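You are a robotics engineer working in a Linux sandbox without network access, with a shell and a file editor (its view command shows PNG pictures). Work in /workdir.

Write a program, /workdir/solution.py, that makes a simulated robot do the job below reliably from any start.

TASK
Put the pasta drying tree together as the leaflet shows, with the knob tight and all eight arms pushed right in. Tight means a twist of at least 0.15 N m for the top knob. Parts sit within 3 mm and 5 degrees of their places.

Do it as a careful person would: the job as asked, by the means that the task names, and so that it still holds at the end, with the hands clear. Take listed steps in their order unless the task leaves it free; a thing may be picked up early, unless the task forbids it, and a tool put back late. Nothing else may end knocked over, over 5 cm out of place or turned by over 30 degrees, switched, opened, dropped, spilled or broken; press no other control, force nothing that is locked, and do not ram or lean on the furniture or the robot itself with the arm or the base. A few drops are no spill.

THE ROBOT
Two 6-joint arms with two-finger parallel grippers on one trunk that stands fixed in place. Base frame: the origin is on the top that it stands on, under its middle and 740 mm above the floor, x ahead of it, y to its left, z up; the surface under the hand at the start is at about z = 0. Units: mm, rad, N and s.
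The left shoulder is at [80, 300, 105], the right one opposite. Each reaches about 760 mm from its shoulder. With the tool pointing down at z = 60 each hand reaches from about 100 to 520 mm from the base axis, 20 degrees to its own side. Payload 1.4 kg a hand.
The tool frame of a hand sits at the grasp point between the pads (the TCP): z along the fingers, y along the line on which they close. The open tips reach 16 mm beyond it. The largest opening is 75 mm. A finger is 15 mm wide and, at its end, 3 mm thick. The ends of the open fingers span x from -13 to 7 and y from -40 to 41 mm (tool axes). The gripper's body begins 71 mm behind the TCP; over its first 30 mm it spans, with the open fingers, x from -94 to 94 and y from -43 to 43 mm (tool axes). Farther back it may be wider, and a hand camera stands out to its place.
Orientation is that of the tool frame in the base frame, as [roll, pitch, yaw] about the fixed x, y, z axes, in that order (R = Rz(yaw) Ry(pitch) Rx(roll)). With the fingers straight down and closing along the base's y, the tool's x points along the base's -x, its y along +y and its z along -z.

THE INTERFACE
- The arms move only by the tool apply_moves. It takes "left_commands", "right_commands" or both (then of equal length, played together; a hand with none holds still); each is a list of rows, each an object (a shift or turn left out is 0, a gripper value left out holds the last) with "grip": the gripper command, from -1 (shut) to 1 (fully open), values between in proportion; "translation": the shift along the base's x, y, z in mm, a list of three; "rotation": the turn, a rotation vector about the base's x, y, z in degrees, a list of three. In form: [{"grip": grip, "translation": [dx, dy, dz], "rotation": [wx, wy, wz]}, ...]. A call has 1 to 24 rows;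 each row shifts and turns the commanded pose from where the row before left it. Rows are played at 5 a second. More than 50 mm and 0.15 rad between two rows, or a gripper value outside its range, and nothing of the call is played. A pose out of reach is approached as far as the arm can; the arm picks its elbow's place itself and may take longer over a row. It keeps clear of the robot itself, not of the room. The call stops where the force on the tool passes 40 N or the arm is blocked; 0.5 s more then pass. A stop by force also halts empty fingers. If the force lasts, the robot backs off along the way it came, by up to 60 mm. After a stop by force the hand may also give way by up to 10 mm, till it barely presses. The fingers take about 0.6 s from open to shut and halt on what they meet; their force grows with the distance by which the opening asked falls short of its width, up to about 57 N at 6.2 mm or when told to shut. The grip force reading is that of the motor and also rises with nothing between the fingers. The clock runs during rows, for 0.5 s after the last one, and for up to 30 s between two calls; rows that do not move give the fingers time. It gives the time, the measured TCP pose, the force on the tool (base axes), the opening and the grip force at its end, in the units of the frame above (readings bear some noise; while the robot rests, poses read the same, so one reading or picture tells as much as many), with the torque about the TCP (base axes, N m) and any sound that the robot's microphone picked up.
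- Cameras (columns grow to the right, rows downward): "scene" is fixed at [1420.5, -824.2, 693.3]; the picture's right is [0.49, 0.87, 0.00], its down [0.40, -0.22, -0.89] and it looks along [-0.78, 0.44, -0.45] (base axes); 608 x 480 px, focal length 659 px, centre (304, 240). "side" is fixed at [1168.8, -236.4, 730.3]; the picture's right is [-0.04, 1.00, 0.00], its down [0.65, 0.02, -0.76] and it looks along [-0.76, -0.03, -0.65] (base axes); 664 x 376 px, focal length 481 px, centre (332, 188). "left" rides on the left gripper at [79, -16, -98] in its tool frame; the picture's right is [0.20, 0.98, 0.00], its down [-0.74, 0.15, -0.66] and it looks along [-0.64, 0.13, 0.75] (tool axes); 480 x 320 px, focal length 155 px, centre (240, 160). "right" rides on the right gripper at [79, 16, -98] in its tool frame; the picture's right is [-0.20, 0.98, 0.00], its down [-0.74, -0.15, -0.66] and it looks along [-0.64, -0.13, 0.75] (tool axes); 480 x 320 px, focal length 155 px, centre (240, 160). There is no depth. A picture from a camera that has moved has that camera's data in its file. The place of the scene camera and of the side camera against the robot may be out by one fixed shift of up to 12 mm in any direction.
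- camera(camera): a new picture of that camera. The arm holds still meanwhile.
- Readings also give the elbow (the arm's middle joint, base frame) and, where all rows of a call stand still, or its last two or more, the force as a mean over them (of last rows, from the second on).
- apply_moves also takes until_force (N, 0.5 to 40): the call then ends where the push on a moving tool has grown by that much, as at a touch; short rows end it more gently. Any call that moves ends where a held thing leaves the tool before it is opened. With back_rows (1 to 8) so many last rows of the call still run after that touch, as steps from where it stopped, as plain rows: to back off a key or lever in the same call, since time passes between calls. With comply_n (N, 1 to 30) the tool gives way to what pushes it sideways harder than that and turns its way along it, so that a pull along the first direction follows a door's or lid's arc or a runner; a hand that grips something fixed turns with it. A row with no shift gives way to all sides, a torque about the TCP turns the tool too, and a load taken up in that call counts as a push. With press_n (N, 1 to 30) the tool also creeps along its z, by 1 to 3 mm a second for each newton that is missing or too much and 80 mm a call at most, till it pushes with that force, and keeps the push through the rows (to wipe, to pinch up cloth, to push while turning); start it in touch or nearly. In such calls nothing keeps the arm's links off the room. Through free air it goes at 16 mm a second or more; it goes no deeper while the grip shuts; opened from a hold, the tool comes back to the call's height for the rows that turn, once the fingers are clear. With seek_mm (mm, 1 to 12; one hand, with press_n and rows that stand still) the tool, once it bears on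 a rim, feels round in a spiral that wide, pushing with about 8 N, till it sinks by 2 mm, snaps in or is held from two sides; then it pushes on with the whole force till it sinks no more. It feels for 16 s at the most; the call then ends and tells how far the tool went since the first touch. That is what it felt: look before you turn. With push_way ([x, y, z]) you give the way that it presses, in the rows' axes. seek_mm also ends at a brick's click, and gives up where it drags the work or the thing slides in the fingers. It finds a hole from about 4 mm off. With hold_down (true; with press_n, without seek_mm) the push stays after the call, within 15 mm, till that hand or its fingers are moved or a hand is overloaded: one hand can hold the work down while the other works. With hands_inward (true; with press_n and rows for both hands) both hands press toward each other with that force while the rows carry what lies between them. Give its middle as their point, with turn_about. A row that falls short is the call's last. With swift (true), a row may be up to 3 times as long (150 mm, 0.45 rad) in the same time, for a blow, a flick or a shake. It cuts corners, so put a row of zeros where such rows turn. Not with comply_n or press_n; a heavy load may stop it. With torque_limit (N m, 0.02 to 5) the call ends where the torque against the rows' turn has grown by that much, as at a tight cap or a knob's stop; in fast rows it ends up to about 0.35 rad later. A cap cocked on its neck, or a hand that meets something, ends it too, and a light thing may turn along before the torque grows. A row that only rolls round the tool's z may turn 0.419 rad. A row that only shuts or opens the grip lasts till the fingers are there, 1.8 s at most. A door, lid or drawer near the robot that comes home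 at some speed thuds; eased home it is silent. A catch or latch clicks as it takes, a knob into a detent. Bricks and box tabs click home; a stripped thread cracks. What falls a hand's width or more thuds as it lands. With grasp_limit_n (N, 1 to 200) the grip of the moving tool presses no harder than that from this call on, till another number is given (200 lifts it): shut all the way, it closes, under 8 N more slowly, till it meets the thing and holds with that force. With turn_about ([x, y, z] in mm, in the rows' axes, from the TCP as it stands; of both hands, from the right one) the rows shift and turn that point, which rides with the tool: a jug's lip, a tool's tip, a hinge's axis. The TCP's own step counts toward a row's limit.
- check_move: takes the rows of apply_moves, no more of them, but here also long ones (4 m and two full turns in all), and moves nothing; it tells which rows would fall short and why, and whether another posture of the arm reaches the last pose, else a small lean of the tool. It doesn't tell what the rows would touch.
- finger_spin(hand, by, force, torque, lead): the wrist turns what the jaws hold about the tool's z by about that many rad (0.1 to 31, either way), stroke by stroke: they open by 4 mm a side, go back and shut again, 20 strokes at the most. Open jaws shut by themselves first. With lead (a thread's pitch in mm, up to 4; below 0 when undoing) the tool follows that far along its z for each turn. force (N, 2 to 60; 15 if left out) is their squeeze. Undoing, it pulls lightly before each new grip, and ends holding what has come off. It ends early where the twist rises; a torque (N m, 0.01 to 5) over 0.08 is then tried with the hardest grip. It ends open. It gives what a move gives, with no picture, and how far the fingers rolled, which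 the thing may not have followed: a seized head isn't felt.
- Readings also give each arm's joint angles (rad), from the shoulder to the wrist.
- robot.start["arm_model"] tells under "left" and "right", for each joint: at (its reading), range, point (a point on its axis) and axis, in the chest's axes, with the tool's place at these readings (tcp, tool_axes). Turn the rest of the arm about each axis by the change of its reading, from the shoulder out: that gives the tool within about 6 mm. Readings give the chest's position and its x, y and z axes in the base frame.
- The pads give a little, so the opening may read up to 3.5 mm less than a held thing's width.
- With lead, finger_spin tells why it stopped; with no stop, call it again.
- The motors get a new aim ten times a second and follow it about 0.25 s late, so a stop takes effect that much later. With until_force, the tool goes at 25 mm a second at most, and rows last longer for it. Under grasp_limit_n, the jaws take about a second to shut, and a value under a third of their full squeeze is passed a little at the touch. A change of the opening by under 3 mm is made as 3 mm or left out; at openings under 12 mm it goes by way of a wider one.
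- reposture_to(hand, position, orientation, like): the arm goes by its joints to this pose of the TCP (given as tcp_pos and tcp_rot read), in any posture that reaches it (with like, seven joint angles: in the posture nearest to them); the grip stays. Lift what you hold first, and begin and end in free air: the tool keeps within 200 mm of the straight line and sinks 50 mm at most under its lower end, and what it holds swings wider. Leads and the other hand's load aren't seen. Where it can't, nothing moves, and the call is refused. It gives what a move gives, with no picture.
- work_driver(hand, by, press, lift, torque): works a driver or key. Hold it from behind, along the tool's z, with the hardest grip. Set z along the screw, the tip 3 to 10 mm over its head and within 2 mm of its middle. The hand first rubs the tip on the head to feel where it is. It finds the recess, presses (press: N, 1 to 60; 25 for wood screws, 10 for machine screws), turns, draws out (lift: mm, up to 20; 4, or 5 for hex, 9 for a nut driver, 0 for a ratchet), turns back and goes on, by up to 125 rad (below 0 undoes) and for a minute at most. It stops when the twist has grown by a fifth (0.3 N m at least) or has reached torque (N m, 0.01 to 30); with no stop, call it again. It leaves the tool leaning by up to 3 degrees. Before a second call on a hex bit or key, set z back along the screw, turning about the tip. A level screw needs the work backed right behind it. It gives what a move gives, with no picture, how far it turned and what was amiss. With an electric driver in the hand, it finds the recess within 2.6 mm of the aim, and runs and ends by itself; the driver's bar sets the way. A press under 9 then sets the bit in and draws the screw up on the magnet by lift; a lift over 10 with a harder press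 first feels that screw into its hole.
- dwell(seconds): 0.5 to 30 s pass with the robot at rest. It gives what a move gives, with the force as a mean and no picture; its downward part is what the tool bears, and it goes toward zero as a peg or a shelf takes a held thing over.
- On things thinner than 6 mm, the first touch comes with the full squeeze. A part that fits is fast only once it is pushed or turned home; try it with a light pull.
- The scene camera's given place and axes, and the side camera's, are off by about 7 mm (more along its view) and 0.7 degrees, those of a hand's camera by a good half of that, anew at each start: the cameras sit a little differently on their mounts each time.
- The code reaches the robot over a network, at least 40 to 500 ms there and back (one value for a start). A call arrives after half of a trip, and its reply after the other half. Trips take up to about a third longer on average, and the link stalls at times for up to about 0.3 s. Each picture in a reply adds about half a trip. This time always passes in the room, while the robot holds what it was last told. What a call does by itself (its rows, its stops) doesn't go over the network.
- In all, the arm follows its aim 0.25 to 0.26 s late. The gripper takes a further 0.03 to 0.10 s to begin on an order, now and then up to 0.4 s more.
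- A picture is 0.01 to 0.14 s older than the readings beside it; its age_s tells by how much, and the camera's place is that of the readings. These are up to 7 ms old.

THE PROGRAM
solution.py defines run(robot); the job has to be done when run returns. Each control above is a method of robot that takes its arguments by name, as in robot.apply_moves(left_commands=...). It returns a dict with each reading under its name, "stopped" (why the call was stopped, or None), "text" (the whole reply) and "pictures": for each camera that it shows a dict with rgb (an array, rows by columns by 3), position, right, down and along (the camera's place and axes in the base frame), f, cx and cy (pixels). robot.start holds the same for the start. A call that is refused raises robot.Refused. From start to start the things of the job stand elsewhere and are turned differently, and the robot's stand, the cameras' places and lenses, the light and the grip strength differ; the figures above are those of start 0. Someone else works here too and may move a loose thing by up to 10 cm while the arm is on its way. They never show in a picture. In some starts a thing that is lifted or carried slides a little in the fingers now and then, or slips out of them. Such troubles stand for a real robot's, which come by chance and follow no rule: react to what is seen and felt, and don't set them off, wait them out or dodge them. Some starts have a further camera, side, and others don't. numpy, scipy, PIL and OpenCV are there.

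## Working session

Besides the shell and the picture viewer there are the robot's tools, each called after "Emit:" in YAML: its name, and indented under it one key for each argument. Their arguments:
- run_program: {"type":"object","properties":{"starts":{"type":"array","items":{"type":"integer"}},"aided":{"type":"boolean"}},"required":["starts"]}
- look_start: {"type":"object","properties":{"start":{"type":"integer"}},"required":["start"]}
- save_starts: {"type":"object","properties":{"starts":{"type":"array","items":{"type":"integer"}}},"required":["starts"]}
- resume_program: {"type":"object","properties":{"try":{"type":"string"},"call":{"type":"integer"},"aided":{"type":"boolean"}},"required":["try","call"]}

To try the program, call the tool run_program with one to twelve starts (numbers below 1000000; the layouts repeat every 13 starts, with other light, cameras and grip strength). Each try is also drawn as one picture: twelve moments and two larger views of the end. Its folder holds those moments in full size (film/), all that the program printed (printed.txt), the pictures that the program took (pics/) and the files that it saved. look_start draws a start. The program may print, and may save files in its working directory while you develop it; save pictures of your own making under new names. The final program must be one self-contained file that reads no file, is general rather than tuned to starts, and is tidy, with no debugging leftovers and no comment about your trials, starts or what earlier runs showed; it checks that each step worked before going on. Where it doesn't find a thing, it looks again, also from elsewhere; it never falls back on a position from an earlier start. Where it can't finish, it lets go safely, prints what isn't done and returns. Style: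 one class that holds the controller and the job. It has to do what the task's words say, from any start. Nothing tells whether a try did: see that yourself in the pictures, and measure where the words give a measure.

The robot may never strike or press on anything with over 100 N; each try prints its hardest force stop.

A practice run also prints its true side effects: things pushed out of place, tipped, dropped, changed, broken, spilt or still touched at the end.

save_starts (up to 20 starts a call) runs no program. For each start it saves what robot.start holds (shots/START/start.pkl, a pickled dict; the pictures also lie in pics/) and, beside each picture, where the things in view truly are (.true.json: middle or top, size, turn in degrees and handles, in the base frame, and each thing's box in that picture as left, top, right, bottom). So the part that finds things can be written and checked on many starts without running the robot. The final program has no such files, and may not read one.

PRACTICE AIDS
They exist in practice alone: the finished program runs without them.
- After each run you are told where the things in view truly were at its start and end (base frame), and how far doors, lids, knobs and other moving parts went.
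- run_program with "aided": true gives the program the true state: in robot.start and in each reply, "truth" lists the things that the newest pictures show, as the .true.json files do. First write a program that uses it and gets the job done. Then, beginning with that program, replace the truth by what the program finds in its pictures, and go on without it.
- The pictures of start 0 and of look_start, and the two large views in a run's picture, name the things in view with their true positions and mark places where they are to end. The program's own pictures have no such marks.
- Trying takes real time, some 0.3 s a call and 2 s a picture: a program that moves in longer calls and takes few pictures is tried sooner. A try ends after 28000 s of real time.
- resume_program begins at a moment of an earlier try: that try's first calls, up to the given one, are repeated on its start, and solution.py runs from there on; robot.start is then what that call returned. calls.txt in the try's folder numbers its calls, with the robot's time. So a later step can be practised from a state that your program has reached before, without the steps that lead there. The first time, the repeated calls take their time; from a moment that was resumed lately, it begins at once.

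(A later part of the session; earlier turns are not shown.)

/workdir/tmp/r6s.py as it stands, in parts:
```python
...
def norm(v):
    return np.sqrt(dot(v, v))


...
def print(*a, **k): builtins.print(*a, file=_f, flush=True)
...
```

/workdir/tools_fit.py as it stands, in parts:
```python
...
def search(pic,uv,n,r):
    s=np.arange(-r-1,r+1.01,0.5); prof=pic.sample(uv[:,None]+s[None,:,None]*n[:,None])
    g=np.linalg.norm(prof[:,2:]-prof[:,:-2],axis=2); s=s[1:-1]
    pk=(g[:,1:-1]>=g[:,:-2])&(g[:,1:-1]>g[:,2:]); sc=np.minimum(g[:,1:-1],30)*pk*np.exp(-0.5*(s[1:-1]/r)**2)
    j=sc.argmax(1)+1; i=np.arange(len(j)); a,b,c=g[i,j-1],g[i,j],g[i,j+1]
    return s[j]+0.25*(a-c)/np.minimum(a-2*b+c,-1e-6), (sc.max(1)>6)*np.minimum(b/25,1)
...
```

```bash
cd /workdir && cat > tmp/f2.py <<'E'
import re,glob,numpy as np
np.set_printoptions(suppress=True,precision=0,linewidth=200)
A=[]
for f in sorted(glob.glob('/workdir/runs/0[34][0-9]_start*/log.txt')):
    if int(f.split('/')[-2][:3])<39: continue
    ev=False
    for l in open(f):
        if m:=re.search(r'TAKE (\w+) (.*?) \[.*?\] \[(.*?)\]',l): q=[float(x) for x in m.group(3).split()]; nm=m.group(2); ev=False
        elif 'hover' in l: ev=False
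        elif 'event' in l: ev=True
        elif m:=re.search(r'at grasp \[(.*?)\]',l):
            e=np.array([float(x) for x in m.group(1).split()]); 
            if not ev: A.append((f.split('/')[-2],nm,q,e))
Q=np.array([a[2] for a in A]); E=np.array([np.linalg.norm(a[3][:3]) for a in A]); print(len(A),np.percentile(E,[50,90,97,99]))
for a,e in zip(A,E):
    if e>7.5: print(a[0],a[1],np.array(a[2]),a[3][:3])
for lo,hi in ((0,45),(45,55),(55,70),(70,180)):
    print('elbow',lo,hi,[ '%d: %.1f/%.1f'%(m.sum(),np.median(E[m]),E[m].max()) if m.any() else '-' for a,b in ((0,60),(60,90),(90,100),(100,120)) for m in [(Q[:,2]>=lo)&(Q[:,2]<hi)&(abs(Q[:,5])>=a)&(abs(Q[:,5])<b)]])
E
python3 tmp/f2.py
```

```text
978 [2. 4. 6. 7.]
039_start28 dowel [-18.  59.  47.  55. -16. 104.] [-1. -6.  5.]
039_start33 dark hub [-19.  55.  57.  20.  -3.  -3.] [-10.   2.   0.]
043_start57 pale hub [ 19.  24. 120.  63.  31. -46.] [ 0. -6. 25.]
044_start65 dowel [ -9.  53.  52.  48. -13. -57.] [-11.  -3.   1.]
045_start75 dowel [-16.  63.  44.  39. -12. 104.] [ -2. -19.  11.]
045_start75 dowel [ -9.  54.  63.  20.  16. 106.] [-3. -7.  6.]
045_start75 dowel [-13.  63.  50.  22.   3. 103.] [ -4. -19.   7.]
045_start75 dowel [-13.  67.  43.  23.  -2. 103.] [ -4. -19.   8.]
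045_start75 dowel [-13.  67.  43.  23.  -1. 103.] [ -4. -15.   8.]
045_start75 dowel [-12.  67.  42.  27.   9. 104.] [ -7. -20.   8.]
elbow 0 45 ['7: 3.0/4.2', '1: 2.2/2.2', '-', '7: 17.4/23.0']
elbow 45 55 ['42: 2.6/11.2', '24: 2.7/6.9', '5: 2.7/6.9', '10: 3.3/20.4']
elbow 55 70 ['43: 2.5/10.5', '32: 2.3/7.2', '9: 2.1/5.1', '17: 2.4/10.0']
elbow 70 180 ['516: 1.9/25.3', '176: 1.7/5.6', '54: 2.1/6.4', '35: 2.1/4.9']
```

```bash
cd /workdir && ls && wc -l src/*.py && cat mk.sh
```

```text
__pycache__
bak
lg
mk.sh
old
pics
py
runs
shots
sm
solution.py
src
st
start0
tmp
tools_ba.py
tools_crop.py
tools_dev.py
tools_fit.py
tools_mont.py
tools_sheet.py
tools_truth.py
   228 src/arms.py
   425 src/control.py
    86 src/dev.py
   193 src/finder.py
   340 src/job.py
   279 src/kin.py
   128 src/knob.py
    48 src/lab.py
   187 src/picture.py
   224 src/room.py
   274 src/shapes.py
   388 src/world.py
    18 src/x1.py
    21 src/x2.py
    36 src/x3.py
    14 src/x4.py
    37 src/x5.py
    53 src/x6.py
  2979 total
#!/bin/bash
# mk.sh dev [checkpoint] | final
cd /workdir/src; ALL="kin.py shapes.py picture.py finder.py world.py room.py control.py job.py knob.py arms.py"
if [ "$1" = final ]; then cat $ALL | grep -v ' #D$' > ../solution.py
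else cat $ALL dev.py > ../solution.py; [ -n "$2" ] && echo "RESUME = '/workdir/runs/$2'" >> ../solution.py; fi
python3 -m py_compile ../solution.py
```

```bash
cd /workdir && cat src/job.py
```

```text
    # ------------------------------------------------------------ choosing grasps

    BACK, UP = 58, 40 * EZ

    @staticmethod
    def gape(width, way=EZ):
        """The opening with which the fingers come to a thing of this width and leave it, by the way that it moves."""
        return min(75.0, width + (22 if width > 20 else 12 if unit(way)[2] > 0.5 else 34))

    def strain(self, hand, stages, opening, scene):
        """What it costs to pass through tool poses (stage, choice); infinite where it can't be done."""
        q = ik(hand, stages)
        spare = leeway(self.world.rough_readings(hand, stages)).min(0) / self.room.LEEWAY
        cost = np.where(spare > 0.6, 12 * ramp(spare, 5, 0) ** 3 + 25 * ramp(spare, 1, 0.6), np.inf)
        wrists = (stages @ pose(p=-TOOL))[..., :2, 3]
        own, other = (norm(wrists - BASE[side][:2]).min(0) for side in (hand, OTHER[hand]))
        cost += 4 * ramp(own, 150, 50) ** 2 + 14 * ramp(other, 150, 80) ** 2
        cost += 2 * ramp(q[..., 2].min(0), 55 * DEG, 20 * DEG) ** 2
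        cost += 6 * ramp(np.abs(q[..., 4]).max(0), 55 * DEG, 85 * DEG) ** 2
        for failed in self.room.shunned[hand]:
            cost += 5 * ramp(norm((q[0] - failed) * JOINT_REACH), 150, 30)
        room, balls = np.full(len(cost), np.inf), hand_balls(hand, opening)
        others = [self.world.arm_balls(OTHER[hand])] * (self.bracing == OTHER[hand])
        for stage in q:
            fit = np.isfinite(cost)
            if fit.any():
                room[fit] = np.minimum(room[fit], self.room.rooms(hand, stage[fit], balls, scene, others).min(1))
                cost[room < -2 - self.room.slack] = np.inf
        return cost + 5 * ramp(room, 12, 0) ** 2 + 25 * ramp(room, 2, -2) + 8 * ramp(room, -2, -10)

    def fitness(self, hand, tools, way, width, scene):
        """The cost of tool poses at which a part is taken or left. If it moves sideways, the camera has to lead."""
        sideways = unit(way)[2] < 0.5
        cost, leads = np.full(len(tools), np.inf), (tools[:, :3, 0] @ unit(way) <= -0.4) | ~sideways
        T = tools[leads]
        stages = np.array([T, T @ shift(z=-self.BACK), moved(T, way)])
        cost[leads] = self.strain(hand, stages, self.gape(width, way), scene)
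        return cost + sideways * (3 * ramp(tools[:, :3, 2] @ unit(way), -0.35, 0.1) + 2 * tools[:, 2, 1] ** 2)

    def rate(self, hand, part, places, way, scene):
        """For each grasp of a part: the least cost of having it at one of these places, from where it moves by
        way, and the grasp's symmetric twin that has this cost."""
        poses, widths, *_ = part.shape.grasps
        twins = part.shape.symmetries[:, None] @ poses
        tools = (np.reshape(places, (-1, 1, 1, 4, 4)) @ twins).reshape(-1, len(poses), 4, 4)
        cost = np.full(tools.shape[:2], np.inf)
        for width in np.unique(widths):
            chosen = (widths == width) & (tools[..., 2, 2] < 0.6)
            cost[chosen] = self.fitness(hand, tools[chosen], way, width, scene)
        return cost.min(0), twins[cost.argmin(0) % len(twins), np.arange(len(poses))]

    def rates(self, part, places, way=UP, scene=None):
        return {hand: self.rate(hand, part, places, way, scene or self.room.scene([part])) for hand in HANDS}

    def rates_here(self, part, scene=None):
        return self.rates(part, self.world.place(part), self.way_out(part), scene)

    def way_out(self, part):
        """The move that frees a part: out of its socket, or upward and, from the end of an arm's reach, nearer."""
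        place = self.world.place(part)[:3, 3]
        if part.parent and part.root().fitted:
            return 40 * unit((place - self.world.place(part.parent)[:3, 3]) * [1, 1, 0])
        inward = min((base - place for base in BASE.values()), key=norm)
        return self.UP + 20 * unit(inward) * (norm(inward) > 660 and not part.parent)

    @staticmethod
    def choose(part, start, goal):
        """The best grasp to take a part from one rated place to another: its cost, hand, pose, width and squaring."""
        _, widths, costs, squarings = part.shape.grasps
        totals = {hand: costs + start[hand][0] + goal[hand][0] for hand in HANDS}
        hand = min(totals, key=lambda hand: totals[hand].min())
        best = totals[hand].argmin()
        return totals[hand][best], hand, start[hand][1][best], widths[best], squarings[best]

    def twins(self, hand, goals, way):
        """Goals for the held part with their symmetric twins, and what each costs."""
        part = self.held[hand]
        goals = (np.reshape(goals, (-1, 1, 4, 4)) @ part.shape.symmetries).reshape(-1, 4, 4)
        return goals, self.fitness(hand, goals @ inv(part.pose), way, self.width[hand], self.room.scene([part]))

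    def twin(self, hand, goals, way):
        """That one of the goals and their twins which best suits the part as it is held."""
        goals, cost = self.twins(hand, goals, way)
        if np.isinf(cost.min()):
            raise Failure(f"the {self.held[hand].name} can't be put in its place as it is held")
        return goals[cost.argmin()]

    def spots(self, part, count):
        """Some poses in which a part could lie on the table, clear of everything and of the tree's site."""
        rng, room, shape, n = self.rng, self.room, part.shape, 4000
        spots = shift(rng.uniform(80, 620, n), rng.uniform(-700, 220, n)) @ rz(rng.uniform(0, 2 * np.pi, n))
        spots = spots @ np.array(shape.rests)[rng.integers(len(shape.rests), size=n)]
        centres, radii = carry(spots, shape.balls), shape.balls[:, 3]
        apart = np.minimum(room.lookup(room.table, centres[..., :2]), norm(centres - self.site[:3, 3]) - 125)
        for other, T in room.scene([part]):
            apart = np.minimum(apart, to_boxes(apply(inv(T), centres), other.boxes))
        return spots[np.argsort(-np.minimum((apart - radii).min(1), 30), kind='stable')[:count]]

    # ------------------------------------------------------------ taking and leaving

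    def fetch(self, part, goals, way=UP):
        """Gets a part into a hand that can take it to one of the goals. If need be it is laid down on the way, best
        far from the table's edge."""
        for hand, held in self.held.items():
            if held is part and self.twins(hand, goals, way)[1].min() < 20:
                return hand
            if held:
                self.put(hand, self.spots(held, 400))
        for fair in (14, 20, 26, 32):
            self.locate(part)
            start, goal = self.rates_here(part), self.rates(part, goals, way)
            direct, detours = self.choose(part, start, goal), []
            for spot in self.spots(part, 150) if direct[0] > fair else ():
                between = self.rates(part, spot)
                first = self.choose(part, start, between)
                extra = 5 + 4 * ramp(self.room.lookup(self.room.top, spot[None, :2, 3])[0], 200, 60)
                detours.append((first[0] + min(self.choose(part, between, goal)[0], 1000) + extra, first, spot))
                if detours[-1][0] < fair:
                    break
            cost, first, spot = min(detours, key=lambda detour: detour[0], default=(np.inf, None, None))
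            self.say('FETCH', part.name, 'direct %.1f' % direct[0], direct[1], 'detour %.1f' % cost, first and (round(first[0], 1), first[1], spot[:3, 3])) #D
            if min(direct[0], cost) > 2 * fair:
                self.scout(apply(self.world.place(part), part.shape.middle))
                self.room.slack = min(self.room.slack + 1, 8)
            elif direct[0] < cost:
                self.pick(direct[1], part, *direct[2:])
                return direct[1]
            else:
                self.pick(first[1], part, *first[2:])
                self.put(first[1], spot)
        raise Failure(f'there is no way to grasp the {part.name}')

    def take(self, hand, part, grasp, width, opening, force):
        """Closes the fingers on a part, with the tool at a pose in the part's frame."""
        world = self.world
        planned = world.place(part) @ grasp
        self.say('TAKE', hand, part.name, untwist(grasp) * U, ik(hand, planned) / DEG) #D
        self.grip(hand, opening)
        self.travel(hand, planned @ shift(z=-self.BACK), planned)
        if part.root().name == 'rack':
            world.jog(part.root(), 6)
        if not self.expect(part, hand):
            part.strayed = not part.fitted
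            raise Failure(f"the {part.name} doesn't show")
        tool = world.place(part) @ grasp
        self.say('hover', untwist(inv(planned) @ tool) * U, np.sqrt(np.diag(world.doubt(part, hand))) * U) #D
        if gap(tool, planned)[0] > 15 or gap(tool, planned)[1] > 8 * DEG:
            raise Failure(f'the {part.name} has moved')
        try:
            self.approach(hand, tool, 24 * tool[:3, 2])
            self.expect(part, hand)
            miss, turn = gap(world.place(hand), world.place(part) @ grasp)
            self.say('at grasp', untwist(inv(world.place(hand)) @ world.place(part) @ grasp) * U) #D
            if miss > 12 or turn > 8 * DEG:
                raise Failure(f'the {part.name} has moved')
            self.home_in(hand, world.place(part) @ grasp, 0 if part.fitted else 3, 3.5, 4)
            if not width - 5 < self.grip(hand, 0, force) < width + 3:
                raise Failure(f'the fingers missed the {part.name}')
        except Failure:
            self.release(hand, opening)
            world.jog(part, 3)
            raise

    def pick(self, hand, part, grasp, width, squaring):
        """Takes a part and lifts it."""
        world, way = self.world, self.way_out(part)
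        self.take(hand, part, grasp, width, self.gape(width, way), 8 if part.name == 'dowel' else 40)
        world.hold(part, hand)
        part.pose, grasp = inv(squaring) @ part.pose, grasp @ squaring
        world.loosen(part, sigmas((0.7, 4, 0.7), (4, 1.5, 4)), world.place(hand))
        world.constrain(part, hand, grasp, world.place(hand), sigmas((np.inf, 0.4, np.inf), (0.5, np.inf, 0.5)))
        self.held[hand], self.width[hand] = part, width
        self.slide(hand, moved(world.place(hand), way))
        self.examine(hand)
        self.say('lifted', world.opening[hand], untwist(part.pose @ grasp) * U, np.sqrt(np.diag(world.doubt(part, hand))) * U) #D

    def examine(self, hand):
        """Finds how the held part sits in the fingers, where it may have slid."""
        part = self.held[hand]
        for scale in (0.5, 5, 12):
            self.world.jog(part, scale)
            if part in self.look(hand):
                return
        self.call('dwell', seconds=0.5)
        self.check_holds()
        if part.misses > 1:
            raise Failure(f"the {part.name} doesn't show in the fingers")

    def release(self, hand, opening):
        self.held[hand] = None
        self.grip(hand, opening)
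        self.back_out(hand, self.world.place(hand) @ shift(z=-self.BACK))

    def put(self, hand, goals):
        """Sets the held part down on the table, or just above it if the fingertips reach below the part."""
        world, part = self.world, self.held[hand]
        short = min((0, 4, 8, 12, 16, 20, 35),
                    key=lambda up: 3 * up + self.twins(hand, moved(goals, up * EZ), self.UP)[1].min())
        goal = self.twin(hand, moved(goals, short * EZ), self.UP)
        self.travel(hand, moved(goal, self.UP) @ inv(part.pose), goal @ inv(part.pose))
        with suppress(Failure):
            self.examine(hand)
        self.check_holds()
        self.slide(hand, moved(goal, -1.5 * EZ) @ inv(part.pose))
        self.say('put', part.name, untwist(inv(goal) @ world.place(part)) * U) #D
        world.lay(part, moved(goal, -short * EZ), sigmas((4, 4, 0), (0, 0, 2.5)))
        self.release(hand, self.gape(self.width[hand]))
        self.expect(part, hand)

    # ------------------------------------------------------------ the feet, the post and what goes on it

    def choose_site(self):
        """Where the lower foot is to lie, and the parts that are in the way there. The tree mustn't come between
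        an arm and the parts that it has to fetch, and the post should go in without being laid down again."""
        world, room, post = self.world, self.room, self.world.part['post']
        x, y, yaw = grid(np.arange(200, 440, 15), np.arange(-280, 40, 15), circle(24)[:12])
        sites, foot = shift(x, y) @ rz(yaw), world.part['lower foot'].shape.balls[:, :3]
        cross = carry(sites, np.vstack([foot, apply(rz(np.pi / 2), foot)]))
        cost = np.hypot(x - 310, y + 100) / 20 + 100 * ramp(room.lookup(room.table, cross[..., :2]).min(1), 25, 5)
        nearness = {}
        for part in (part for part in world.parts if part.name != 'lower foot'):
            T, balls = world.place(part), cross[:, :len(foot) * (1 if part.name == 'upper foot' else 2)]
            nearness[part] = ramp(to_boxes(apply(inv(T), balls), part.shape.boxes).min(1), 40, 20)
            cost += (8 if part.name in world.part else 100) * nearness[part]
            if part.name not in ('upper foot', 'post', 'dowel'):
                nearer = min(BASE.values(), key=lambda base: norm(base - T[:3, 3]))
                reach = to_segment(sites[:, :3, 3], nearer, T[:3, 3])
                cost += 12 * ramp(reach, 230 if part.name == 'rack' else 150, 50) ** 2
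        start, totals = self.rates_here(post), {}
        for i in np.argsort(cost)[:150]:
            goal = self.rates(post, sites[i] @ shift(z=2))
            totals[i] = cost[i] + min(self.choose(post, start, goal)[0], 12 + min(goal['right'][0].min(), 12))
        best = min(totals, key=totals.get)
        self.say('site', totals[best], x[best], y[best], yaw[best] / DEG, [(p.name, n[best]) for p, n in nearness.items() if n[best]]) #D
        return sites[best], [part for part, near in nearness.items() if near[best] > 0.5]

    def lay_foot(self):
        """Clears a site that both arms reach well, and lays the lower foot there."""
        world, foot = self.world, self.world.part['lower foot']
        for body in world.bodies:
            if body.shape:
                self.locate(body)
        self.site, blockers = self.choose_site()
        for part in blockers:
            spots = self.spots(part, 40)
            self.put(self.fetch(part, spots), spots)
        self.put(self.fetch(foot, self.site), self.site)
        foot.fitted = True

    def watch(self, hand, points, tools, near, liking):
        """Brings the other hand's camera to where it shows these points, if it can. Gives the cameras that do."""
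        watched = self.view(OTHER[hand], points, near, near + 130, liking, [self.arm_at(hand, tools)])
        return [hand] + [OTHER[hand]] * watched

    def confirm(self, base, cameras, planned, tool):
        """Makes sure that the part on which the held one is to go is still there: tool has to give the planned pose."""
        if not self.expect(base, *cameras):
            self.look(*2 * self.overheads)
        miss, turn = gap(planned, tool())
        if miss > 25 or turn > 15 * DEG or not base.root().known:
            raise Failure(f'the {base.name} has moved')

    def mate(self, hand, joint, seat):
        """Lowers the held part into a twin of its seat, watched by both hands. Where it sticks, it is lifted a little,
        lined up anew and tried a little to one side. Gives the cameras that show it."""
        world, part, base = self.world, self.held[hand], self.world.part[joint.base]
        nose = (joint.mouth - joint.depth) * EZ
        tip, above, home = apply(inv(seat), nose), joint.clear + 12, min(3.5, 0.8 * joint.depth)

        def tool(height, aside=0j):
            return world.place(base) @ moved(seat, (aside.real, aside.imag, height)) @ inv(part.pose)

        def offset():
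            return apply(inv(world.place(base)) @ world.place(part), tip) - nose

        def lower(aim, aside):
            """Goes down, in short steps while the part lags. Gives the height at which it stops."""
            height, step = aim, 11
            for count in range(16):
                aim -= step
                self.ease(hand, tool(aim, aside))
                sunk, height = height - offset()[2], offset()[2]
                self.say('  eased', round(aim), np.round(aside, 1), offset(), self.reply[hand + '_ft_force']) #D
                if height < 0.7 * home or (count and sunk < 2):
                    break
                step = min(18 if sunk > step - 3.5 else 6, height + 4)
            world.jog(base, 0.5)
            world.jog(part, 0.5)
            self.look(*cameras)
            self.say('  looked', offset()) #D
            return offset()[2]

        planned = tool(above)
        self.travel(hand, planned, tool(0))
        self.examine(hand)
        mouth = apply(world.place(base), np.outer(joint.mouth + np.array([-12, 0, 12]), EZ))
        own = unit(world.place(world.cameras[hand])[:3, 3] - mouth[1])
        cameras = self.watch(hand, mouth, [tool(joint.depth), tool(0), tool(above)], 130,
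                             lambda away: -3 * (away @ own) ** 2 - 2 * away[:, 2] ** 2)
        self.confirm(base, cameras, planned, partial(tool, above))
        self.say('MATE', part.name, cameras, offset(), ik(hand, tool(0)) / DEG) #D
        try:
            height = joint.depth
            self.slide(hand, tool(above), tool(height + 5))
            sight = complex(*apply(inv(world.place(base)), world.place(world.cameras[cameras[-1]])[:3, 3])[:2])
            for aside in self.ASIDE * sight / abs(sight):
                self.centre(hand, partial(tool, height + 5, aside), tip, EZ, cameras)
                height = lower(height + 5, aside)
                if height < home:
                    return cameras
                height = min(height, joint.depth + 2)
                self.slide(hand, moved(world.place(hand), 4 * EZ), tool(height + 5))
            raise Failure(f"the {part.name} doesn't go in")
        except Failure:
            if self.held[hand]:
                self.back_out(hand, tool(above))
            else:
                self.seat(part, joint, [hand])
            raise

    def seat(self, part, joint, cameras):
        """Leaves a part in its seat, and makes sure that it stays there."""
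        world, hand = self.world, cameras[0]
        world.reset(part, world.part[joint.base], joint.seat, sigmas(0.5, 0.7),
                    scatter(sigmas((0.25, 0.25, 0.05), joint.play)))
        self.release(hand, self.gape(self.width[hand]))
        world.jog(part, 0.5)
        if part not in self.look(*cameras) and part not in self.look_at(apply(world.place(part), part.shape.middle)):
            self.expect(part, *HANDS)
        self.say('SEATED', part.name, part.misses, untwist(inv(joint.seat) @ part.pose) * U, self.true(part.name)) #D
        part.fitted = True

    def fit(self, name):
        world, joint = self.world, self.JOINTS[name]
        part, base, way = world.part[name], world.part[joint.base], (joint.clear + 12) * EZ
        self.locate(base)
        hand = self.fetch(part, world.place(base) @ joint.seat, way)
        seat = inv(world.place(base)) @ self.twin(hand, world.place(base) @ joint.seat, way)
        self.seat(part, joint, self.mate(hand, joint, seat))
```

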